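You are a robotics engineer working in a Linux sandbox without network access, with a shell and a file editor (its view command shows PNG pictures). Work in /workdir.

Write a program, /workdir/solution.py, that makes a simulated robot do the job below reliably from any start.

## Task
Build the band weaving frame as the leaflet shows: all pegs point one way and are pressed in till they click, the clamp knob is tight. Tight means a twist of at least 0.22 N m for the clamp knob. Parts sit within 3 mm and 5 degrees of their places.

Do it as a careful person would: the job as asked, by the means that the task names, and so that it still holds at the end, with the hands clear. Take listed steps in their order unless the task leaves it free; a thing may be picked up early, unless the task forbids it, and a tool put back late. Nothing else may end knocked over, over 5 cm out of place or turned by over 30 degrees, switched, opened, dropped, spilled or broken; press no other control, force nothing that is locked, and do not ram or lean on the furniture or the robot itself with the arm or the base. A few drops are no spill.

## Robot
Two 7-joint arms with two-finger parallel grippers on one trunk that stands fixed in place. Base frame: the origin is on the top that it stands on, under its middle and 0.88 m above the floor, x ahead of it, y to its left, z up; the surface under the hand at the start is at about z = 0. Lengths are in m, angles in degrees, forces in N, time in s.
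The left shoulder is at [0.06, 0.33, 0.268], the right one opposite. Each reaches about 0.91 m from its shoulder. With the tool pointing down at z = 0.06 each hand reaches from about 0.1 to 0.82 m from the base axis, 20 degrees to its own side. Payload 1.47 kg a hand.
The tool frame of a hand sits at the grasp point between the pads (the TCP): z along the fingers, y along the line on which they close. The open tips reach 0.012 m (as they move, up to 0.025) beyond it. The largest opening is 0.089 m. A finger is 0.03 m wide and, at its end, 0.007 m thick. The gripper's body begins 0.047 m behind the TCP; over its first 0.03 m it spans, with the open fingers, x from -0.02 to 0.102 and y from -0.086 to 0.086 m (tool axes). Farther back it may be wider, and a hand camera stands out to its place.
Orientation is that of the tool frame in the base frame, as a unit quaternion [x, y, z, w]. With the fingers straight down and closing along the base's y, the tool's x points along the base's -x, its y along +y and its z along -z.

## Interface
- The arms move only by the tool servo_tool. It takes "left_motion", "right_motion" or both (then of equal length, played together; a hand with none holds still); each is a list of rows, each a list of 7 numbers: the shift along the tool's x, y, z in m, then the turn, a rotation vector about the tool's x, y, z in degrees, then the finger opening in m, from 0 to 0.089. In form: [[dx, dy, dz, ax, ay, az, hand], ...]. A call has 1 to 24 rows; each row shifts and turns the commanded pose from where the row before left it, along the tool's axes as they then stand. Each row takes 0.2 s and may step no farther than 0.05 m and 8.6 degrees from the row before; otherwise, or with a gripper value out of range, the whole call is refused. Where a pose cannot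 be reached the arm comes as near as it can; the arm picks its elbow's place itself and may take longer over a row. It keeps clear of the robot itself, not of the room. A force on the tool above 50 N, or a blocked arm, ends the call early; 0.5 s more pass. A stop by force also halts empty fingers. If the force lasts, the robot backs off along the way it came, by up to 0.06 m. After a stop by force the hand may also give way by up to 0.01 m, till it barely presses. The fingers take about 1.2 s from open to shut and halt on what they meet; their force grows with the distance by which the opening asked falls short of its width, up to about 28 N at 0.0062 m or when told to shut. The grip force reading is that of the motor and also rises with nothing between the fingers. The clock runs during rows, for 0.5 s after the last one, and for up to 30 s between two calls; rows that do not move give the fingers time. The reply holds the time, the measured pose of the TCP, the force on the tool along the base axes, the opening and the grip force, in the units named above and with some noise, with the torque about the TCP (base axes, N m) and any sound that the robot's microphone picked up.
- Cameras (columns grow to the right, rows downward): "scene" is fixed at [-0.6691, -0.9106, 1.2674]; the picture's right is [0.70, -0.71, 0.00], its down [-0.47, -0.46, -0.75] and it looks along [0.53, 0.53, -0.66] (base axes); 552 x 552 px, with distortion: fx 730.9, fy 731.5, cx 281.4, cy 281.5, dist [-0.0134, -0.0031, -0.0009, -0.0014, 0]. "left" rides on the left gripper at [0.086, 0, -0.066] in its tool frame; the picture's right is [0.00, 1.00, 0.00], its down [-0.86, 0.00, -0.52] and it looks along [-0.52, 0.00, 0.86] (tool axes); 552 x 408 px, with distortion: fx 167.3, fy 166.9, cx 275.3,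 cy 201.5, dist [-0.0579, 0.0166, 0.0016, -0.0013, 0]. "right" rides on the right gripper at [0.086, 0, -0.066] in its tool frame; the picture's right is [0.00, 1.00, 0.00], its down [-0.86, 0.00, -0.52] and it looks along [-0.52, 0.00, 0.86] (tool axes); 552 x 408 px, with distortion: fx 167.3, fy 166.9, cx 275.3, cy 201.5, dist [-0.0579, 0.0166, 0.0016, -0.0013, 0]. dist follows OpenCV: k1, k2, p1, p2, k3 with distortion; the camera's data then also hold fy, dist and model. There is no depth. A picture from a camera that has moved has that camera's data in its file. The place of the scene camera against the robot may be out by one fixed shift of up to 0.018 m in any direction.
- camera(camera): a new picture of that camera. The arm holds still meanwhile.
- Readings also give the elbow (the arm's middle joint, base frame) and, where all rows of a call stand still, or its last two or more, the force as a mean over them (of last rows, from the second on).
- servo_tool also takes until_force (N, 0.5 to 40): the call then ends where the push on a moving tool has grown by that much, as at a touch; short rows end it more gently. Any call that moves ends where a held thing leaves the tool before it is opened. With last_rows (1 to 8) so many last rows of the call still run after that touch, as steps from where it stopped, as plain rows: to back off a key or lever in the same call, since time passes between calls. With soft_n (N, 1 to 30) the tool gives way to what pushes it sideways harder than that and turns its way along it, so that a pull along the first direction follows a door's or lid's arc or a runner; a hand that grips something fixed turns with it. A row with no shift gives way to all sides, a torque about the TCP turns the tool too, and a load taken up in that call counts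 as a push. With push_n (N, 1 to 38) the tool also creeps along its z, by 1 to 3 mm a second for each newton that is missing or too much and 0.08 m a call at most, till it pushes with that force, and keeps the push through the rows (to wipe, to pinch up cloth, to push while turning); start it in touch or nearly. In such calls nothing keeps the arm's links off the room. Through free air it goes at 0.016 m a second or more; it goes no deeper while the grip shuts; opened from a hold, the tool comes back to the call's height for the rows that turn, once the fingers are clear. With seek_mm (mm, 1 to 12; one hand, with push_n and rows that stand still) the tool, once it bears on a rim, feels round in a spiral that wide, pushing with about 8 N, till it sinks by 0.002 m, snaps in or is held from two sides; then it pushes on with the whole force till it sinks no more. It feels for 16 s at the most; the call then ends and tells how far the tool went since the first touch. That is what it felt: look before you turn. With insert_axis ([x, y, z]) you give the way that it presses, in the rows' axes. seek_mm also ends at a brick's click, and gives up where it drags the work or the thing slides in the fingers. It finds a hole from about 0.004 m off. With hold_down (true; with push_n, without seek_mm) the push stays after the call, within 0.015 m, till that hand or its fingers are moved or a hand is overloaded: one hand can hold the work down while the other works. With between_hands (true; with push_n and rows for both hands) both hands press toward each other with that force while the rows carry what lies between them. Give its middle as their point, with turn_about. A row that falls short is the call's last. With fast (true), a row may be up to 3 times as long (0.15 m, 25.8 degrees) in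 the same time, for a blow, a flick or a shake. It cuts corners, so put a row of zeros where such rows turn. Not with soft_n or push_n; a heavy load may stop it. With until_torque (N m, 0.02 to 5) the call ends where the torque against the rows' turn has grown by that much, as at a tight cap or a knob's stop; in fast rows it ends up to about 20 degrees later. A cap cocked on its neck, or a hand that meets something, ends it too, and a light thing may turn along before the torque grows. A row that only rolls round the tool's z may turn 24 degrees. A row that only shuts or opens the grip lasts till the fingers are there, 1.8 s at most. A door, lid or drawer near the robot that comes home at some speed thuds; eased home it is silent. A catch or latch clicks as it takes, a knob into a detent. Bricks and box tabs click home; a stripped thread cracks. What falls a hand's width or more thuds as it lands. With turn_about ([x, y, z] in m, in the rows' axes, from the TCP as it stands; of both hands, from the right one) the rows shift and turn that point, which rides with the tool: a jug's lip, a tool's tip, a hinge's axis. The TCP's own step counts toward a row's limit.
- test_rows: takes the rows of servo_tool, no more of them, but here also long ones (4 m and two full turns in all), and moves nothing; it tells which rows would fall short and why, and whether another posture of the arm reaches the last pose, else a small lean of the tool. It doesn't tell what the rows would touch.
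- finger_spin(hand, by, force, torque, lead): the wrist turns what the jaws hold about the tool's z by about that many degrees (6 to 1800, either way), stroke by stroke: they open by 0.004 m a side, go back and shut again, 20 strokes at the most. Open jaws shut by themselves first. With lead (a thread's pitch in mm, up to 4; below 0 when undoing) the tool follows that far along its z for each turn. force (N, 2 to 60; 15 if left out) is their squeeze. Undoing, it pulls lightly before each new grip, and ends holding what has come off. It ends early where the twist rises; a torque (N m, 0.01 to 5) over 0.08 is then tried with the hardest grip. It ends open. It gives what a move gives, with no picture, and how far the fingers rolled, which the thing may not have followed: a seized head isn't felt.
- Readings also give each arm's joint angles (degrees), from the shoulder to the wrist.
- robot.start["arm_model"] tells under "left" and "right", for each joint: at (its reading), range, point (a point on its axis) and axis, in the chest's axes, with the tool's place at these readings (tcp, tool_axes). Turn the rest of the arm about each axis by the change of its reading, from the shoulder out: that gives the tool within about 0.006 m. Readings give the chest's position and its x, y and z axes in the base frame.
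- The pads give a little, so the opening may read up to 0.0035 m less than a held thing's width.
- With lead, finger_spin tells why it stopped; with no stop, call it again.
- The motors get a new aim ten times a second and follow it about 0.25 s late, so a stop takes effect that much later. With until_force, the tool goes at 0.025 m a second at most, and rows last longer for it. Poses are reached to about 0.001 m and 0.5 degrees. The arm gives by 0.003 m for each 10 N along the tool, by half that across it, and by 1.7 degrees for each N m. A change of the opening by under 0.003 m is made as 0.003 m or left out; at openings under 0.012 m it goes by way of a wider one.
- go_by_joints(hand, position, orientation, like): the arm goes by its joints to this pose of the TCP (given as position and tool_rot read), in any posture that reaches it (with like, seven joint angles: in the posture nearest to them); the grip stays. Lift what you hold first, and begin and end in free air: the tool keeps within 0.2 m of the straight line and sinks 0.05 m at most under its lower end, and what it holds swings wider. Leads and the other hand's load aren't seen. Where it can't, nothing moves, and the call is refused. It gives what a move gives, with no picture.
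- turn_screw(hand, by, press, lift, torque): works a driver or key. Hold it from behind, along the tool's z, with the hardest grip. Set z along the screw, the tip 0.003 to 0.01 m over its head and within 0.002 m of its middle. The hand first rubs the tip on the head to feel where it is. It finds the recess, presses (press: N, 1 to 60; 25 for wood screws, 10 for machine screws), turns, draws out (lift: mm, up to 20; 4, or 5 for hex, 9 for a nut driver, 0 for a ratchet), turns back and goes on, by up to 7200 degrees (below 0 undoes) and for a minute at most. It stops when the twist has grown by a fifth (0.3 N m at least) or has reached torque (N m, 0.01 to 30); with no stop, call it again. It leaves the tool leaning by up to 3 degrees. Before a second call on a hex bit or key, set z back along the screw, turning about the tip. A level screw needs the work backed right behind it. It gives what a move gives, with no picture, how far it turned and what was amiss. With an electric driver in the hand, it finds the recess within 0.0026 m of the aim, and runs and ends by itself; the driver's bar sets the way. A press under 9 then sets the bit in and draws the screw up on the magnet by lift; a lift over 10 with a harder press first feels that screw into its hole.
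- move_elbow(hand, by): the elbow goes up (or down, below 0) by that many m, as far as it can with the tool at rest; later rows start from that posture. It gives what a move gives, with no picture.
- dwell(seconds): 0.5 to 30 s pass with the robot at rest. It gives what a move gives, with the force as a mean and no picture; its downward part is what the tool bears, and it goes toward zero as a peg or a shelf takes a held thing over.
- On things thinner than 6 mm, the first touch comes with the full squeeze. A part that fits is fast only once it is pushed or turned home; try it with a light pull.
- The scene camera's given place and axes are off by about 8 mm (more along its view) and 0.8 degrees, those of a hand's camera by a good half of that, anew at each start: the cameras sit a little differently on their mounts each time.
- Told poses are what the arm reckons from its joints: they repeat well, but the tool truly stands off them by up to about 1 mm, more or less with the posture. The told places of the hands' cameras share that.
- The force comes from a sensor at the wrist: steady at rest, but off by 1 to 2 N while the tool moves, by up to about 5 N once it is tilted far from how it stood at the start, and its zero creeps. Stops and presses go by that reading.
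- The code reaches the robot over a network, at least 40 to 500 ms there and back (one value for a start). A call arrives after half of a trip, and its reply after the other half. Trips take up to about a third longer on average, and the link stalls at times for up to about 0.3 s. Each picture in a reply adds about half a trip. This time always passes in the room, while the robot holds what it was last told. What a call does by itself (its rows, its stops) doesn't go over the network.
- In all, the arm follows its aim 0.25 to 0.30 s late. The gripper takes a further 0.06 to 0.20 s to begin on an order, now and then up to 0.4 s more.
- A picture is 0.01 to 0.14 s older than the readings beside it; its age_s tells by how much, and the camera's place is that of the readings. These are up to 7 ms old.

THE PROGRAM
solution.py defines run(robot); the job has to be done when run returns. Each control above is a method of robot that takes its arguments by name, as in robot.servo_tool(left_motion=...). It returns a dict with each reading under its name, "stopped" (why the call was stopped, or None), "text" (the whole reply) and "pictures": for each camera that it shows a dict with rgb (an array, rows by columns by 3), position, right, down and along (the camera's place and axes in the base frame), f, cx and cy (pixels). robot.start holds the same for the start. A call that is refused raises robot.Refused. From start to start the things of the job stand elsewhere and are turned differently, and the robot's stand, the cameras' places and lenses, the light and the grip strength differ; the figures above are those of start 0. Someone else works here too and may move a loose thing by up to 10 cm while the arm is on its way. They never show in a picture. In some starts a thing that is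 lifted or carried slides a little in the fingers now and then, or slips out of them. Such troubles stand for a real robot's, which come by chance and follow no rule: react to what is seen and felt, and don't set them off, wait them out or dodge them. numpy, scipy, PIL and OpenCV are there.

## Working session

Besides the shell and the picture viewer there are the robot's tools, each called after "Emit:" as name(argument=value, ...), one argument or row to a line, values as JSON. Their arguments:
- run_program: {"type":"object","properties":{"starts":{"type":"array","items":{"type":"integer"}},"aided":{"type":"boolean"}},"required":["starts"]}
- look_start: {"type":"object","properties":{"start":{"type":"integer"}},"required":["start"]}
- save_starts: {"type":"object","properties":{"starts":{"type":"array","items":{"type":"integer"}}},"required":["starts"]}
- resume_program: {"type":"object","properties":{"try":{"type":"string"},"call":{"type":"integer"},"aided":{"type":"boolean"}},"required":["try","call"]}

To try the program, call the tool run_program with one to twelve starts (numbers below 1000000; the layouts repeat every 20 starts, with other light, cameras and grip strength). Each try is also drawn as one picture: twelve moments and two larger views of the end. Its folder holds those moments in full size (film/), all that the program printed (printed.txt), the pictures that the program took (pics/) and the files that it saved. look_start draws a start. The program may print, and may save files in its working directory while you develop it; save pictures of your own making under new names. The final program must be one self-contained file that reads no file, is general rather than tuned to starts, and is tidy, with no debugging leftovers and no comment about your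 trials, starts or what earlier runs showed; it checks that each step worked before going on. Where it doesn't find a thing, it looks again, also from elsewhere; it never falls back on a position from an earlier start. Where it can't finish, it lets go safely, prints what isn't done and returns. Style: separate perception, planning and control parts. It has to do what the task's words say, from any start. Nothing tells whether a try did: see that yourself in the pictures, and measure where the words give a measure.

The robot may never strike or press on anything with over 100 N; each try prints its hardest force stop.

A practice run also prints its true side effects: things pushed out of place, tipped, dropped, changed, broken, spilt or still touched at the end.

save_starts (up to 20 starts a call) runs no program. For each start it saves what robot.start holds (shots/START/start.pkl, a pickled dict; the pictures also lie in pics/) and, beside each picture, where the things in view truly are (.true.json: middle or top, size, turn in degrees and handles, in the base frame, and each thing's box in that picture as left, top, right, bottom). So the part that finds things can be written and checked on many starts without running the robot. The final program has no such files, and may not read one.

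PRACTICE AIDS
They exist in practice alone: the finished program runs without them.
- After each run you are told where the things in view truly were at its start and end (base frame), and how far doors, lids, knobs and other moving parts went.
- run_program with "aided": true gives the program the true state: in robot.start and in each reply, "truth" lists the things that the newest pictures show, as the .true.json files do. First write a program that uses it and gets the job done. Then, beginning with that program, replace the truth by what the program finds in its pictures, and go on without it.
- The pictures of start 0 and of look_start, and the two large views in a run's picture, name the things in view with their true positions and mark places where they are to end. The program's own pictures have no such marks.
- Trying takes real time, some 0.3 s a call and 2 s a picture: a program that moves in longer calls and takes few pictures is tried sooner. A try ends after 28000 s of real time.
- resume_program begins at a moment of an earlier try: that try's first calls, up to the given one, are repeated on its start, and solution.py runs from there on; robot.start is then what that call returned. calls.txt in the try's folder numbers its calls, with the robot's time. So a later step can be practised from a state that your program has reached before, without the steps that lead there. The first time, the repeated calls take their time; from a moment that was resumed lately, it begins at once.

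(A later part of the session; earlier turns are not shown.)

```bash
cd /workdir; cat src/55_handling.py src/60_control.py
```

```text
@dataclass(eq=False)
class Grip:
    """The tool's pose in a part's frame, the width held and the opening to come with."""
    pose: np.ndarray
    width: float
    opening: float
    cost: float = 0.0


def pinch(point, heading, lean, width, below, ahead=0.0):
    """The tool's pose with the finger tips' lowest corner so far below a point, and their
    middle so far from it toward the heading."""
    tip = apply(shift(point) @ turn('z', heading), (ahead, 0, 0.015 * abs(np.sin(np.radians(lean))) - below))
    return shift(tip) @ aim(heading, lean) @ shift(0, 0, -finger_reach(width))


def post_grips(shape):
    length = shape.high[2]
    for rest, (width, half) in zip(shape.rests, ((.036, .01), (.02, .018)) * 2):
        holds = [(length - 0.04, -90, lean, 0) for lean in (-45, -55, -62)]
        holds += [(0.65 * length, heading, lean, 0.1) for heading, lean in ((-90, -25), (-90, -36), (90, 20), (90, 29))]
        holds += [(length / 2, heading, lean, 0.3) for heading in (-90, 90) for lean in (0, -25, 25)]
        for station, heading, lean, cost in holds:
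            pose = inverse(rest) @ pinch((0, station, 0), heading, lean, width, half - 0.002)
            yield Grip(pose, width, width + 0.016, cost)


def peg_grips():
    for lean in (0, 6):
        yield Grip(pinch((0, -0.051, 0), -90, lean, .016, .013), .016, .032, 0.5)
    for heading, lean in product((-90, 90), (0, -12, 12, -25, 25, -35, 35)):
        yield Grip(pinch((0, -0.005, 0), heading, lean, .016, .014), .016, .032, 0.2 + abs(lean) / 200)
    for station, heading, lean in ((-.03, -90, 0), (-.03, -90, 6), (0, 90, 0), (0, -90, -20), (0, 90, 20)):
        yield Grip(pinch((0, station, 0), heading, lean, .016, .0068), .016, .032, 0.5)


def disc_grips(height, width, depths):
    for (below, cost), lean in product(depths, (0, 15, 25, 33, -25)):
        if below > 0.02 * abs(np.sin(np.radians(lean))):
            pose = pinch((0, 0, height), 0, lean, width, below, -0.014 * np.sin(np.radians(lean)))
            yield Grip(pose, width, width + 0.016, cost + abs(lean) / 150)


GRIPS = {
    BASE: [Grip(pinch((0, RAIL_Y, RAIL_TOP), heading, lean, .038, .022), .038, .064, abs(lean) / 100)
           for heading in (0, 180) for lean in (0, -15, 15)],
    BLOCK: [Grip(pinch((0, 0, BLOCK_HEIGHT), heading, lean, .036, below), .036, .05, abs(lean) / 100 + cost)
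            for below, cost in ((.02, 0), (.013, 0.4)) for heading in (-90, 90) for lean in (0, -15, 15, -28, 28)],
    WASHER: list(disc_grips(.0015, .0255, ((.0092, 0), (.0009, 0.5)))),
    KNOB: list(disc_grips(.0135, .034, ((.0115, 0),))),
    **dict.fromkeys(PEGS, list(peg_grips())),
    **{shape: list(post_grips(shape)) for shape in POSTS.values()}}


def same_turns(shape):
    """The turns that leave a part as it is, each with a cost for using it."""
    if shape in (WASHER, KNOB):
        return [(turn('z', yaw), 0) for yaw in range(0, 360, 30)]
    if shape in PEGS:
        return [(turn('y', roll), abs(roll) / 60) for roll in (0, -12, 12, -24, 24)]
    return [(np.eye(4), 0)]


@dataclass(eq=False)
class Seat:
    """Where a part is to go: a pose on an anchor, or in the room.

    The part comes from the way given, in the anchor's axes. It meets the seat's rim at the
    entry's distance, and the hand slides it in till it is short of the seat by so much.
    """
    offset: np.ndarray
    anchor: Thing = None
    entry: float = 0.015
    short: float = 0.0
    way: tuple = (0, 0, 1)
    cost: float = 0.0

    @property
    def pose(self):
        return self.offset if self.anchor is None else self.anchor.pose @ self.offset

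    @property
    def outward(self):
        return np.array(self.way, float) if self.anchor is None else self.anchor.pose[:3, :3] @ self.way

    @property
    def needs_backing(self):
        return self.way[2] == 0

    @property
    def back(self):
        """The post's face behind a peg's seat, as a pose whose y points away from it."""
        return self.anchor.pose @ shift(0, POST_FACE, self.offset[2, 3])


def outlook(target, heading, lean, distance):
    """The pose of a hand whose camera looks at a target from that distance."""
    return shift(target) @ aim(heading, lean) @ shift(-CAMERA_PLACE - distance * CAMERA_SIGHT)


class Planner:
    """Chooses arms, grips and places, with the arm that does not work at its rest."""

    def __init__(self, room):
        self.room = room
        self.rests = {limb: replace_posture(limb, REST, WIDEST).balls() for limb in room.limbs.values()}
        self.backing_costs = {}

    def reachable(self, limb, courses, touched=(), without=()):
        return workable(self.room, limb, courses, touched, without, self.rests[self.room.other(limb)])

    def picks(self, limb, thing, grips):
        """Ways to take a thing where it lies."""
        courses = []
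        for grip, (twin, cost) in product(grips, same_turns(thing.shape)):
            tool = thing.pose @ twin @ grip.pose
            if tool[2, 2] < -0.42 and abs(tool[2, 1]) < 0.43 and self.room.hand_gap(
                    tool[None], grip.width, touched=[thing])[0] >= 0:
                poses = [shift(0, 0, rise) @ tool for rise in (0.08, 0.03, 0.015, 0)]
                courses.append(Course(poses, grip.opening, grip.cost + cost, None, thing, grip, twin))
        return self.reachable(limb, courses, touched=[thing])

    def placings(self, limb, thing, grips, seat):
        """Ways to bring a thing to a seat."""
        courses = []
        for grip, (twin, cost) in product(grips, same_turns(thing.shape)):
            tool = seat.pose @ twin @ grip.pose
            if tool[2, 2] < -0.3:
                lead = seat.entry + 0.018
                poses = [shift(seat.outward * out) @ tool for out in (lead, (lead + seat.short) / 2, seat.short)]
                load = load_balls(thing.shape, grip.pose) - (0, 0, 0, 0.002)
                courses.append(Course(poses, grip.opening, seat.cost + cost, load, thing, grip, twin, seat))
        return self.reachable(limb, courses, [seat.anchor], [thing])

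    def pushes(self, limb, face, touched, partner):
        """Ways to set shut finger tips on an upright face, given as a pose whose y points away from it."""
        courses, tips = [], finger_balls(0.0)
        for heading, lean, roll in product(range(0, 181, 30), (30, 45, 60, 75), range(0, 360, 90)):
            hand = aim(heading, lean) @ turn('z', roll)
            centres = apply(hand, tips[:, :3])
            depth = centres[:, 1] - tips[:, 3]
            touch = centres[depth < depth.min() + 0.0015].mean(0)
            tool = face @ shift(-touch[0], -depth.min(), -touch[2]) @ hand
            poses = [shift(face[:3, 1] * out) @ tool for out in (0.035, 0.0015)]
            courses.append(Course(poses, 0.0, abs(heading - 90) / 120 + (75 - lean) / 120))
        return workable(self.room, limb, courses, touched, partner=partner)

    def backings(self, course):
        """Ways for the other hand to bear the post against a course that presses a peg in."""
        return self.pushes(self.room.other(course.limb), course.seat.back, [course.seat.anchor], course.swept())

    def backing_cost(self, course):
        """What a course costs more for the other hand's part in it."""
        if course.seat.needs_backing and course not in self.backing_costs:
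            self.backing_costs[course] = min([np.inf] + [max(0, way.cost - 1.3) for way in self.backings(course)])
        return self.backing_costs.get(course, 0.0)

    def ends(self, thing, seat):
        return {limb: self.placings(limb, thing, GRIPS[thing.shape], seat) for limb in self.room.limbs.values()}

    def best_pick(self, things, ends):
        """The pick that leads most cheaply to one of the placings, and that cost."""
        pairs = [(pick.cost + placing.cost, pick, placing) for thing in things for limb, placings in ends.items()
                 for pick in self.picks(limb, thing, dict.fromkeys(placing.grip for placing in placings))
                 for placing in placings if placing.grip is pick.grip]
        best, least = None, np.inf
        for cost, pick, placing in sorted(pairs, key=lambda pair: pair[0]):
            if cost < least and cost + self.backing_cost(placing) < least:
                best, least = pick, cost + self.backing_cost(placing)
        return best, least

    def free_places(self, thing):
        """Where a thing can be laid down: in an empty cradle, or on the bare table."""
        shape, room = thing.shape, self.room
        others = [other for other in room.standing() if not other.rides_on(thing)]
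        places = [Seat(shift(cradle), tray, 0.012) for tray in room.of_shape(TRAY) for cradle in CRADLES
                  if shape in PEGS and not overlaps(Thing(shape, tray.pose @ shift(cradle)), others)]
        spots = grid(np.arange(0.18, 0.41, 0.03), np.arange(-0.5, 0.5, 0.03),
                     [0] if shape in (WASHER, KNOB) else range(0, 360, 30))
        poses = np.array([shape.lying(shape.rests[0], *spot) for spot in spots])
        gaps = room.gap(spread(poses, shape.balls), shape.balls[:, 3], others, floor=False)
        costs = 0.5 + 30 * (0.04 - gaps) + 2 * np.hypot(spots[:, 0] - 0.32, (spots[:, 1] - thing.middle[1]) / 2)
        return places + [Seat(poses[k], cost=costs[k]) for k in np.argsort(costs) if gaps[k] > 0.016][:400]

    def stopovers(self, thing, ends):
        """Free places for a thing from which a pick leads to one of the placings."""
        was = (thing.offset, thing.carrier)
        for place in self.free_places(thing) if any(ends.values()) else []:
            thing.put(place.pose)
            onward = self.best_pick([thing], ends)[1]
            thing.offset, thing.carrier = was
            if onward < np.inf:
                yield replace(place, cost=place.cost + onward)

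    def places_for(self, thing, planned, seat):
        """Where to take a held thing, in the order of liking."""
        yield from dict.fromkeys((planned, seat))
        if thing.shape is BASE:
            yield from self.work_places(thing)
        else:
            yield from islice(self.stopovers(thing, self.ends(thing, seat)), 30)
        yield from self.free_places(thing)[:60]

    def first_pick(self, things, seat):
        """The pick to begin with and where to take the thing: to the seat if that goes well,
        else to a stopover."""
        ends = self.ends(things[0], seat)
        best, least = self.best_pick(things, ends)
        place = seat
        if least > 3.0 + seat.cost and things[0].shape is not BASE:
            for thing in things:
                for stopover in islice(self.stopovers(thing, ends), 10 if best else 60):
                    pick, cost = self.best_pick([thing], self.ends(thing, stopover))
                    if cost < least:
                        best, least, place = pick, cost, stopover
                    if least < 4.0 and place is not seat:
                        return best, place
        if best is None:
            raise Trouble(f'no hand can bring the {things[0].shape.name} to its place')
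        return best, place

    def onward(self, thing, grip, places):
        """The way to the first of the places that a thing can reach in this grip."""
        for place in places:
            for course in self.placings(thing.carrier, thing, [grip], place):
                if self.backing_cost(course) < np.inf:
                    return course
        raise Trouble(f'there is no place for the {thing.shape.name} in this grip')

    def strokes(self, knob):
        """A course down onto the knob and round with it, as far as there is room."""
        grip = GRIPS[KNOB][0]
        for sweep in (240, 180, 120, 60):
            courses = []
            for yaw in range(0, 360, 15):
                tool = knob.pose @ turn('z', yaw) @ grip.pose
                poses = [shift(0, 0, 0.05) @ tool] + [tool @ turn('z', roll) for roll in range(0, sweep + 1, 15)]
                gap = self.room.hand_gap(np.array(poses), grip.opening, touched=self.room.things).min()
                courses.append(Course(poses, grip.opening, 100 * max(0, 0.012 - gap), None, knob, grip))
            found = [course for limb in self.room.limbs.values() for course in self.reachable(limb, courses, [knob])]
            if found and (min(course.cost for course in found) < 1.2 or sweep == 60):
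                return min(found, key=lambda course: course.cost), sweep
        raise Trouble('no hand has room to turn the knob')

    def outlooks(self, limb, target, aims):
        """Ways to look at a target, from (heading, lean, distance) in the order of liking."""
        found = self.reachable(limb, [Course([outlook(target, *way)], WIDEST, 0.1 * k) for k, way in enumerate(aims)])
        return [replace(course, cost=course.cost + 8 * gap_between(*course.poses)) for course in found]

    def side_views(self, course):
        """Ways for the other hand to look along the closing line of a course's fingers at its seat."""
        seat, shape, worker = course.seat, course.thing.shape, course.swept()
        lead = shift(seat.outward * (seat.entry + 0.012)) @ seat.pose
        tip, tail = apply(lead, [(0, PEG_END, 0), (0, -PEG_END, 0)] if shape in PEGS else [(0, 0, 0), shape.middle])
        marks, closing = np.array([tip, tail, tip - seat.outward * 0.011]), course.poses[-1][:3, 1]
        hands, courses = [aim(*way) for way in product(range(0, 360, 30), (0, 25, 50))], []
        for side, rise, distance in product(range(0, 360, 18), (20, 35, 50, 65), (0.16, 0.22, 0.29)):
            toward = (turn('z', heading_of(closing) + side) @ turn('y', -rise))[:3, 0]
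            eye = tip + distance * toward
            enter, leave = ball_passage(marks[:, None] - worker[:, :3], (eye - marks)[:, None], worker[:, 3])
            hidden = (np.maximum(enter, 0) < np.minimum(leave, 1)).any(1)
            for thing in self.room.standing():
                if thing.rides_on(seat.anchor.carrier or seat.anchor):
                    back = inverse(thing.pose)
                    hidden |= thing.shape.hides(apply(back, marks), apply(back, eye), 0.0)
            cost = hidden @ (2, 0.5, 0.5) + 3 * (1 - abs(toward @ closing)) + 6 * distance
            for hand in hands:
                x, y, z = -toward @ hand[:3, :3]
                if -0.6 * z < x < 0.12 * z and abs(y) < 0.55:
                    courses.append(Course([shift(eye) @ hand @ shift(-CAMERA_PLACE)], WIDEST, cost + abs(y) / 2))
        courses.sort(key=lambda way: way.cost)
        found = []
        for first in range(0, len(courses), 200):
            if not found or found[0].cost > courses[first].cost + 0.3:
                found += workable(self.room, self.room.other(course.limb), courses[first:first + 200],
                                  partner=worker + (0, 0, 0, 0.01))
                found = sorted((way for way in found if gap_between(*way.poses) < 0.01), key=lambda way: way.cost)
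        return found

    def work_places(self, base):
        """Free places for the base at which both arms work well: the pegs' heads toward the far
        side, the posts toward the robot."""
        others = [other for other in self.room.standing() if not other.rides_on(base)]
        spots = grid(np.arange(0.27, 0.335, 0.01), np.arange(-0.2, 0.15, 0.01), np.arange(85, 116, 5))
        poses = np.array([flat(x, y, 0, yaw) for x, y, yaw in spots])
        sole = np.vstack([grid(spaced(-.16, .16, .008), (-.065, .065), (.004, .022, .04)),
                          grid((-.16, .16), spaced(-.065, .065, .008), (.004, .022, .04)),
                          grid(spaced(-.14, .14, .02), spaced(-.05, .05, .02), [.012])])
        gaps = self.room.gap(spread(poses, sole), 0.0, others, floor=False)
        costs = (np.abs(spots - (0.31, 0.08, 100)) / (0.05, 0.12, 25)).sum(1) + 120 * np.maximum(0, 0.022 - gaps)
        return [Seat(poses[k], cost=costs[k]) for k in np.argsort(costs) if gaps[k] > 0.008][:60:3]


# ======================================================================================
# Control: moving the arms
# ======================================================================================

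class Arm(Limb):
    """An arm with its newest readings and the opening last asked of its fingers."""

    def __init__(self, start, hand):
        super().__init__(Chain(start, hand), None, None, None)
        self.read(start)
        self.opening = self.width

    def read(self, reply):
        hand = self.hand
        self.joints = np.array(reply[f'{hand}_joint angles'], float)
        self.width = float(np.clip(reply[f'{hand}_width'], 0, WIDEST))
        self.pose = shift(reply[f'{hand}_position'])
        self.pose[:3, :3] = Rotation.from_quat(reply[f'{hand}_tool_rot']).as_matrix()
        self.force = np.array(reply.get(f'{hand}_mean force', reply[f'{hand}_ft_force']), float)
        self.torque = np.array(reply[f'{hand}_wrist_torque'], float)

    def row(self, move=(0, 0, 0), twist=(0, 0, 0)):
        return [float(value) for value in (*move, *twist, self.opening)]

    def row_along(self, move):
        """A row that shifts the hand by a vector in the base's axes."""
        return self.row(self.pose[:3, :3].T @ move)

    def rows_to(self, goal, step, turn_step=6.0):
        count = int(max(gap_between(self.pose, goal) / step, angle_between(self.pose, goal) / turn_step)) + 1
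        poses = [blend(self.pose, goal, k / count) for k in range(count + 1)]
        return [self.row(a[:3, :3].T @ (b[:3, 3] - a[:3, 3]), np.degrees(turn_between(a, b)))
                for a, b in zip(poses, poses[1:])]


class Control:
    """Moves the arms and keeps the room's picture of them up to date."""

    def __init__(self, robot):
        self.robot = robot
        self.arms = {hand: Arm(robot.start, hand) for hand in HANDS}
        self.room = Room(self.arms)
        self.rng = np.random.default_rng(0)
        self.stopped, self.heard, self.course = None, '', None

    def call(self, name, **arguments):
        reply = getattr(self.robot, name)(**arguments)
        for arm in self.arms.values():
            arm.read(reply)
        self.stopped = reply['stopped']
        self.heard += ' '.join(text for text in reply['text'].split('\n') if text.startswith('heard'))
        for arm in self.arms.values():
            held = self.room.held_by(arm)
            if held is not None and (arm.width < 0.008 or f'({arm.hand} hand): the held thing left' in str(self.stopped)):
                self.room.lose(held)
                raise Trouble(f'the {held.shape.name} slipped out of the {arm.hand} hand')
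        return reply

    def picture(self, arm):
        return self.robot.camera(camera=arm.hand)['pictures'][arm.hand]

    def servo(self, motions, **options):
        """Plays rows, given by arm; True if they all ran."""
        length = max(map(len, motions.values()))
        motions = {f'{arm.hand}_motion': rows + [arm.row()] * (length - len(rows))
                   for arm, rows in motions.items()}
        for first in range(0, length, 24):
            try:
                self.call('servo_tool', **{name: rows[first:first + 24] for name, rows in motions.items()}, **options)
            except self.robot.Refused as refusal:
                raise Trouble(f'a move was refused: {refusal}') from None
            if self.stopped:
                return False
        return True

    def rest(self, arm):
        self.servo({arm: [arm.row()] * 3})

    def fingers(self, arm, opening):
        if abs(opening - arm.opening) > 0.002:
            arm.opening = opening
            self.rest(arm)

    def move(self, arm, goal, within=0.003, step=0.012):
        """Straight to a pose through free air."""
        for _ in range(4):
            if gap_between(arm.pose, goal) < within and angle_between(arm.pose, goal) < 0.25 + 300 * within:
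                return
            if not self.servo({arm: arm.rows_to(goal, step) + [arm.row()]}):
                raise Trouble(f'the {arm.hand} hand was stopped: {self.stopped}')
        if gap_between(arm.pose, goal) > within + 0.002:
            raise Trouble(f'the {arm.hand} hand does not get to its pose')

    def feel(self, arm, goal, force, step=0.003):
        """Straight toward a pose till it is there or the hand bears on something with about that force."""
        way = unit(place_of(goal) - place_of(arm.pose))
        free, borne = arm.force, 0.0
        for _ in range(4):
            before = arm.pose
            if self.servo({arm: arm.rows_to(goal, step) + [arm.row()]}, until_force=float(force - borne)):
                return
            self.rest(arm)
            borne = max(0.0, (free - arm.force) @ way)
            if borne > 0.6 * force or gap_between(before, arm.pose) < 0.0008:
                return

    def withdraw(self, arm):
        """Gently out into free air, unless the hand is there."""
        goal = way_out(self.room, arm)
        if goal is not None:
            self.feel(arm, goal, 15, 0.005)

    def park(self, arm):
        if abs(arm.joints - REST).max() > 15:
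            self.withdraw(arm)
            self.travel(arm, REST)

    def approach(self, course, alone=True):
        """To the hover pose of a course, with the fingers ready and the other arm out of the way."""
        arm, room, self.course = course.limb, self.room, course
        if alone:
            self.park(room.other(arm))
        self.withdraw(arm)
        empty = room.held_by(arm) is None
        if empty and room.hand_gap(arm.pose[None], course.width)[0] > 0.008:
            self.fingers(arm, course.width)
        self.travel(arm, course.joints[0])
        if empty:
            self.fingers(arm, course.width)

    def travel(self, arm, goal):
        """By the joints to a posture, round everything that is known."""
        barred = []
        for _ in range(8):
            for posture in plan_path(self.room, arm, goal, self.rng, barred):
                refused = self.swing(arm, posture)
                if refused is not None:
                    break
            else:
                return
            barred.append((arm.joints + refused) / 2)
        raise Trouble(f'the {arm.hand} arm is refused its way')

    def swing(self, arm, goal):
        """Along a straight line of the joints; gives the posture that was refused, if any."""
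        start = arm.joints
        count = int(abs((goal - start) * (1, 1, 1, 1, 1, 1, 0.6)).max() / 35) + 1
        for posture in np.linspace(start, goal, count + 1)[1:]:
            pose = arm.chain.pose(posture)
            try:
                self.call('go_by_joints', hand=arm.hand, position=pose[:3, 3].tolist(), like=posture.tolist(),
                          orientation=Rotation.from_matrix(pose[:3, :3]).as_quat().tolist())
            except self.robot.Refused:
                return posture
            if self.stopped:
                raise Trouble(f'the {arm.hand} arm was stopped: {self.stopped}')
        return None
```

```bash
cd /workdir; cat src/65_scout.py src/68_fitter.py
```

```text
# ======================================================================================
# Control: looking about
# ======================================================================================

BENCH = (0.1, 0.45, -0.6, 0.65)
BEHIND_THE_BENCH = (0.35, 0.7, -0.45, 0.45)
STOCK = {BASE: 1, LEAFLET: 1, TRAY: 1, POSTS['tall post']: 1, POSTS['short post']: 1,
         BLOCK: 1, DARK_PEG: 1, WARP_PEG: 6, KNOB: 1, WASHER: 1}
LARGE = list(STOCK)[:5]


def aims_about(heading, lean, distance):
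    """An aim, and others like it for where an arm cannot take that one."""
    return [(heading + aside, lean * share, distance * farther) for farther in (1, 1.2)
            for aside in (0, 18, -18, 40, -40) for share in (1, 0.5)]


class Scout:
    """Takes the hand cameras where they are needed, and keeps track of where things are."""

    def __init__(self, control, planner):
        self.control, self.planner, self.room = control, planner, control.room
        self.mounts = {arm: Mount(np.eye(4)) for arm in control.arms.values()}
        self.calibrated = False

    def look(self, arm):
        picture = self.control.picture(arm)
        return View(picture, self.mounts[arm], arm, self.room.limbs)

    def look_at(self, target, aim_wanted, arms=None):
        """A list with one view of the target, or an empty one if no free hand can take it."""
        courses = [course for arm in arms or self.mounts if self.room.held_by(arm) is None
                   for course in self.planner.outlooks(arm, target, aims_about(*aim_wanted))]
        if not courses:
            return []
        course = min(courses, key=lambda way: way.cost + abs(way.joints[0] - way.limb.joints)[:4].max() / 300)
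        self.control.approach(course)
        return [self.look(course.limb)]

    def overview(self, heading=0):
        views = [view for y in (-0.36, -0.05) for view in self.look_at((0.27, y, 0), (heading, -11, 0.43))]
        views += self.look_at((0.48, 0.05, 0.1), (heading / 3, -40, 0.42))
        return views + [view for y in (0.18, 0.48) for view in self.look_at((0.27, y, 0), (heading, -11, 0.43))]

    def calibrate(self, views):
        """Looks at the base from all round and learns from it how the cameras truly sit."""
        base, = self.room.of_shape(BASE)
        self.room.clutter.carve(views, self.room.things)
        close = [view for arm in self.mounts for wanted in ((-75, -11, .21), (0, 20, .24), (0, -30, .2), (75, -11, .21))
                 for view in self.look_at(base.middle * (1, 1, 0.6), wanted, [arm])]
        for mount in self.mounts.values():
            mount.offset = np.eye(4)
        fit(close, [base], [play_of(base, (.01, .01, .001, .2, .2, 3)), *self.mount_plays()],
            (12, 9, 7, 5, 4, 3, 2, 1.5, 1.5))
        if min([0.0] * (len(close) < 5) + [evidence(base, [view], [base]).agreement for view in close]) < 0.5:
            raise Trouble('the pictures of the base do not agree')
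        return close

    def mount_plays(self):
        return [(mount, None, MOUNT_PLAY) for mount in self.mounts.values()]

    def survey(self):
        """Finds every loose thing anew: from high up, then from near, then all over the bench."""
        room = self.room
        views = self.overview()
        for heading in (60, -60):
            if self.take_stock([BASE], views):
                views += self.overview(heading)
        if not room.of_shape(BASE) and self.take_stock([BASE], views):
            raise Trouble('the base is not to be seen')
        seen = []
        if not self.calibrated:
            views += self.calibrate(views)
            seen = [room.of_shape(BASE)[0].middle]
        self.take_stock(LARGE, views)
        for thing in room.lost + room.standing():
            spot = thing.middle * (1, 1, 0)
            if thing.carrier is None and thing.shape is not LEAFLET and all(
                    np.linalg.norm((spot - other)[:2]) > 0.15 for other in seen):
                seen.append(spot)
                views += self.look_at(spot, (0, -11, 0.25)) + self.look_at(spot, (-60 * np.sign(spot[1]), 15, 0.2))
        missing = self.take_stock(STOCK, views)
        last = room.lost[-1].middle if room.lost else np.array([0.28, 0.2, 0])
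        for spot in sorted(grid((0.2, 0.37), np.arange(-0.45, 0.6, 0.2), [0]), key=lambda at: np.linalg.norm(at - last)):
            if set(missing) - {LEAFLET}:
                views += self.look_at(spot, (self.control.rng.uniform(-80, 80), -11, 0.23))
                missing = self.take_stock(missing, views, around=spot)
        if not self.calibrated:
            plays = [play_of(thing, (.003, .003, .0003, .1, .1, 2)) for thing in room.things if thing.shape is not LEAFLET]
            fit(views, room.things, plays + self.mount_plays(), (3, 2, 1.5))
            room.clutter.carve(views, room.things)
            self.calibrated = True
        for shape in set(missing) - {LEAFLET}:
            raise Trouble(f'a {shape.name} is not to be seen')

    def take_stock(self, shapes, views, around=None):
        """Finds the things of these shapes where they were, or elsewhere; gives the shapes that lack some."""
        room = self.room
        for shape in shapes:
            for thing in room.of_shape(shape) if around is None else []:
                if thing.carrier is None and not self.confirm(thing, best_views(views, thing, 3)):
                    room.lose(thing)
            while len(room.of_shape(shape)) < STOCK[shape]:
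                lost = [thing for thing in room.lost if thing.shape is shape]
                found = self.find(shape, views, [thing.middle for thing in lost] if around is None else [around],
                                  around is None)
                if found is None:
                    break
                if lost:
                    room.lost.remove(lost[0])
                    lost[0].put(found.pose)
                room.things.append(lost[0] if lost else found)
        return [shape for shape in shapes if len(room.of_shape(shape)) < STOCK[shape]]

    def find(self, shape, views, spots, anywhere):
        """A thing of that shape: in a seat made for it, about the spots, or anywhere on the bench."""
        things = [thing for thing in self.room.standing() if not any(map(thing.rides_on, self.room.lost))]
        poses = [pose for pose in likely_poses(shape, things) if not overlaps(Thing(shape, pose), things)]
        found = best_fitting(shape, poses, views, things)
        windows = [(x - .14, x + .14, y - .14, y + .14) for x, y, _ in spots]
        windows += [BEHIND_THE_BENCH if shape is LEAFLET else BENCH] * anywhere
        for window in windows:
            found = found or search(shape, views, things, window, 3 if self.calibrated or shape is not BASE else 1)
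        return found

    def confirm(self, thing, views):
        """Refits a loose thing; False, with the thing left as it was, unless the views bear it out."""
        things, was = self.room.standing(), thing.offset
        if not self.calibrated and thing.shape is BASE:
            views = views[:1]
        if views and settle(thing, views, things).agreement > sure_of(thing.shape):
            seen = identify(thing, views, things)
            if seen.shape is thing.shape:
                thing.put(seen.pose)
                return True
        thing.offset = was
        return False

    def refit(self, anchor, views, plays=()):
        """Refits the frame or the tray that an anchor belongs to, together with the other plays."""
        things = self.room.things
        root = next(thing for thing in things if anchor.rides_on(thing) and thing.carrier is None)
        root.put(flat(*root.pose[:2, 3], 0, yaw_of(root.pose)))
        plays = [play_of(root, (.004, .004, .001, .15, .15, 2)), *plays]
        for name, seat in POST_SEAT.items():
            for post in self.room.of_shape(POSTS[name]):
                if post.carrier is root and all(post is not play[0] for play in plays):
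                    post.offset = seat
                    plays.append(play_of(post, IN_ITS_MORTISE))
        fit(views, things, plays, (8, 6, 4, 3, 2, 1.5))
        seen = evidence(root, views, things)
        if seen.sought > 20 and seen.agreement < 0.5:
            raise Trouble(f'the {root.shape.name} is not where it was')

    def watch(self, course):
        """Takes the other hand's camera to the side of a course; gives that arm, if it gets there."""
        for way in self.planner.side_views(course)[:1]:
            self.control.approach(way, alone=False)
            return way.limb
        return None

    def sight(self, course, watcher):
        """Places a held part, and what it goes to, by the holding hand's camera and the watcher's."""
        thing, views, things = course.thing, [self.look(course.limb)], self.room.things
        was, plays = thing.offset, [play_of(thing, IN_THE_FINGERS)]
        if watcher is not None:
            views.append(self.look(watcher))
            views[1].mount = Mount(views[1].mount.offset)
            plays.append((views[1].mount, None, BETWEEN_THE_ARMS))
        if course.seat.anchor is None:
            fit(views, things, plays)
        else:
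            self.refit(course.seat.anchor, views, plays)
        best, seen = thing.offset, evidence(thing, views, things)
        if seen.found < 0.85 * seen.sought:
            most = seen.weight + 4
            for across, along, tilt in product((-0.008, 0, 0.008), (0, 0.008), range(-30, 31, 10)):
                thing.offset = shift(across, 0, along) @ turn('y', tilt) @ was
                fit(views, things, plays[:1])
                seen = evidence(thing, views, things)
                if seen.agreement > SURE and seen.weight > most:
                    best, most = thing.offset, seen.weight
        thing.offset = best

    def in_place(self, thing, arms=()):
        """Whether a part is seen to sit on the frame as it is meant to; looks from more sides while in doubt."""
        seat, things = thing.offset, self.room.things
        views = [self.look(arm) for arm in arms]
        side = heading_of(-thing.carrier.pose[:3, 1])
        for heading in (None, side, side + 100, side - 100):
            if heading is not None:
                views += self.look_at(thing.middle, (heading, 20, 0.2))
            if views:
                self.refit(thing.carrier, views, [play_of(thing, ON_ITS_SEAT)])
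                off, seen = thing.offset, evidence(thing, views, things)
                thing.offset = seat
                if seen.agreement > SURE and gap_between(off, seat) < 0.0025 and angle_between(off, seat) < 4:
                    return True
        return False


# ======================================================================================
# Control: taking parts up and putting them in
# ======================================================================================

# Where to feel for a hole that is not found at once, across the way in.
PROBES = [0.00055 * np.sqrt(max(k - 1, 0)) * np.array([np.cos(2.4 * k), np.sin(2.4 * k)]) for k in range(22)]
HARDEST_PRESS = 41.0
KNOB_TWIST = 0.34


class Fitter:
    """The hands' work on the parts."""

    def __init__(self, control, planner, scout):
        self.control, self.planner, self.scout, self.room = control, planner, scout, control.room

    def pick(self, course):
        """Takes a thing up, after a last look at it."""
        control, arm, thing, grip = self.control, course.limb, course.thing, course.grip
        control.approach(course)
        control.move(arm, course.poses[1])
        if not self.scout.confirm(thing, [self.scout.look(arm)]):
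            raise Trouble(f'the {thing.shape.name} is not where it was')
        goal = thing.pose @ course.twin @ grip.pose
        if gap_between(goal, course.poses[-1]) > 0.008 or angle_between(goal, course.poses[-1]) > 8:
            raise Trouble(f'the {thing.shape.name} has shifted')
        control.move(arm, shift(0, 0, 0.04) @ goal, 0.001)
        control.feel(arm, goal, 6)
        if gap_between(arm.pose, goal) > 0.004:
            raise Trouble(f'the hand meets something on its way to the {thing.shape.name}')
        control.fingers(arm, 0.0)
        if not -0.0036 < arm.width - grip.width < 0.002:
            width = arm.width
            control.fingers(arm, grip.opening)
            raise Trouble(f'the fingers shut to {width * 1000:.0f} mm, which is not the {thing.shape.name}')
        miss = (inverse(arm.pose) @ goal)[:3, 3] * (1, 0, 1)
        thing.put(arm.pose @ shift(miss) @ inverse(grip.pose), arm)
        control.move(arm, shift(0, 0, 0.02) @ arm.pose, step=0.005)
        control.move(arm, course.poses[0])

    def grip_on(self, thing):
        width = thing.carrier.width
        return Grip(inverse(thing.offset), width, width + (0.026 if thing.shape is BASE else 0.016))

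    def bring(self, things, seat):
        """Brings one of the things before the seat, by way of a stopover if need be; gives its course."""
        for _ in range(6):
            thing = next((thing for thing in things if isinstance(thing.carrier, Limb)), None)
            place = seat
            if thing is None:
                pick, place = self.planner.first_pick(things, seat)
                self.pick(pick)
                thing = pick.thing
            course = self.planner.onward(thing, self.grip_on(thing), self.planner.places_for(thing, place, seat))
            self.control.approach(course)
            if self.line_up(course):
                if course.seat is seat:
                    return course
                self.lay_down(course)
                things = [thing]
        raise Trouble(f'the {things[0].shape.name} does not get to its place')

    def line_up(self, course):
        """Sets a held part right before its seat; False if it has slid so far that the course is void."""
        arm, seat = course.limb, course.seat
        watcher = None if seat.anchor is None or seat.anchor.shape is TRAY else self.scout.watch(course)
        for _ in range(3):
            self.scout.sight(course, watcher)
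            planned, now = course.poses[-1], course.tool_at(seat.short)
            if gap_between(planned, now) > 0.008 or angle_between(planned, now) > 4:
                return False
            lead = course.tool_at(seat.entry + 0.012)
            near = gap_between(arm.pose, lead) < 0.012 and angle_between(arm.pose, lead) < 2
            self.control.move(arm, lead, 0.001)
            if near:
                break
        return True

    def slide_in(self, course, force=6.0):
        """Feels a held part into its seat."""
        control, arm, seat = self.control, course.limb, course.seat
        across = np.linalg.svd(seat.outward[None])[2][1:]
        for probe in PROBES:
            aside = shift(probe @ across)
            control.move(arm, aside @ course.tool_at(seat.entry + 0.004), 0.0008)
            control.feel(arm, aside @ course.tool_at(seat.short - 0.002), force, 0.002)
            if course.out < seat.short + 0.003:
                return
        control.move(arm, course.tool_at(seat.entry + 0.018))
        raise Trouble(f'the {course.thing.shape.name} does not go into its place')

    def let_go(self, course, fixed):
        """Opens the fingers on a part in its seat; a fixed one rides on its anchor from then on."""
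        course.thing.put(course.seat.pose, course.seat.anchor if fixed else None)
        self.control.fingers(course.limb, course.grip.opening)
        self.control.withdraw(course.limb)

    def lay_down(self, course):
        self.slide_in(course)
        self.let_go(course, fixed=False)

    def fit_part(self, thing, seat):
        course = self.bring([thing], seat)
        self.slide_in(course)
        self.let_go(course, fixed=True)
        return course.limb

    def fit_peg(self, pegs, seat):
        """Starts a peg in its hole and presses it home while the other hand bears the post."""
        course = self.bring(pegs, seat)
        holder = self.set_against(self.planner.backings(course))
        try:
            self.slide_in(course, 4.0)
            clicked = self.squeeze(course.limb, holder, -seat.outward)
            self.let_go(course, fixed=clicked)
        finally:
            self.control.withdraw(holder)
        if not clicked:
            raise Trouble('the peg has not clicked')
        return course.thing, course.limb

    def push_peg_home(self, peg, seat):
        """Presses on the head of a peg that sticks loosely in its hole."""
        head = peg.pose @ shift(0, -PEG_END, 0)
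        head[:3, :3] = (seat.pose @ turn('z', 180))[:3, :3]
        ways = [way for arm in self.control.arms.values()
                for way in self.planner.pushes(arm, head, [peg], self.planner.rests[self.room.other(arm)])]
        for way in sorted(ways, key=lambda way: way.cost)[:12]:
            course = replace(way, seat=seat)
            if self.planner.backing_cost(course) < np.inf:
                break
        else:
            raise Trouble('there is no room to press the peg home')
        self.control.park(self.room.other(course.limb))
        presser = self.set_against([course])
        holder = self.set_against(self.planner.backings(course))
        if self.squeeze(presser, holder, -seat.outward):
            peg.put(seat.pose, seat.anchor)
        for arm in (presser, holder):
            self.control.withdraw(arm)
        if peg.carrier is None:
            raise Trouble('the peg has not clicked')
        return peg, presser

    def set_against(self, courses):
        """Brings shut finger tips to the end of the best of the courses, all but touching; gives their arm."""
        if not courses:
            raise Trouble('there is no room to bear the post')
        course = courses[0]
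        self.control.approach(course, alone=False)
        self.control.move(course.limb, course.poses[1])
        self.control.feel(course.limb, course.poses[-1], 4, 0.003)
        return course.limb

    def squeeze(self, presser, holder, way):
        """Both hands press toward each other, the holder keeping its place, till there is a click."""
        control, arms = self.control, (presser, holder)
        control.servo({arm: [arm.row()] * 3 for arm in arms})
        free = {arm: arm.force for arm in arms}
        began = {arm: place_of(arm.pose) for arm in arms}

        def step(advances):
            rows = {}
            for arm, advance in zip(arms, advances):
                load = arm.force - free[arm]
                give = np.clip(0.0001 * (load - way * (load @ way)), -0.0005, 0.0005)
                rows[arm] = [arm.row_along(way * advance + give)] + [arm.row()] * 2
            return control.servo(rows)

        def push():
            return (free[presser] - presser.force) @ way

        control.heard = ''
        for _ in range(45):
            pushed_back = (place_of(holder.pose) - began[holder]) @ way
            gone = (place_of(presser.pose) - began[presser]) @ way - pushed_back
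            if 'snap' in control.heard or 'click' in control.heard or push() > HARDEST_PRESS or gone > 0.012:
                break
            if not step((0.0012, -np.clip(pushed_back, 0, 0.002))):
                break
        clicked = 'snap' in control.heard or 'click' in control.heard
        for _ in range(12):
            borne = (holder.force - free[holder]) @ way
            if max(push(), borne) < 2:
                break
            step((-0.0003 * np.clip(push(), 0, 10), 0.0003 * np.clip(borne, 0, 10)))
        return clicked

    def tighten(self, knob):
        """Turns the knob down stroke by stroke till it twice withstands the twist."""
        control = self.control
        course, sweep = self.planner.strokes(knob)
        arm, was = course.limb, knob.pose
        control.approach(course)
        control.move(arm, course.poses[1])
        self.scout.refit(knob, [self.scout.look(arm)])
        first = knob.pose @ inverse(was) @ course.poses[2]
        control.feel(arm, first, 6)
        if gap_between(arm.pose, first) > 0.003:
            raise Trouble('the hand meets something on its way to the knob')
        withstood = 0
        for _ in range(4000 // sweep + 4):
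            control.move(arm, first, 0.001)
            control.fingers(arm, 0.0)
            if abs(arm.width - course.grip.width) > 0.004:
                control.fingers(arm, course.width)
                raise Trouble('the knob is not between the fingers')
            roll = 4 if withstood else 12
            rows = [arm.row((0, 0, PITCH * roll / 360), (0, 0, roll))] * (sweep // roll)
            ran = control.servo({arm: rows}, until_torque=KNOB_TWIST)
            turned = (np.degrees(turn_between(first, arm.pose)[2]) + 30) % 360 - 30
            control.fingers(arm, course.width)
            withstood = 0 if ran else withstood + 1
            if withstood >= 2 and turned < 20:
                control.withdraw(arm)
                return arm
            count = int(abs(turned) / 20) + 1
            control.servo({arm: [arm.row(twist=(0, 0, -turned / count))] * count})
        raise Trouble('the knob does not get tight')
```

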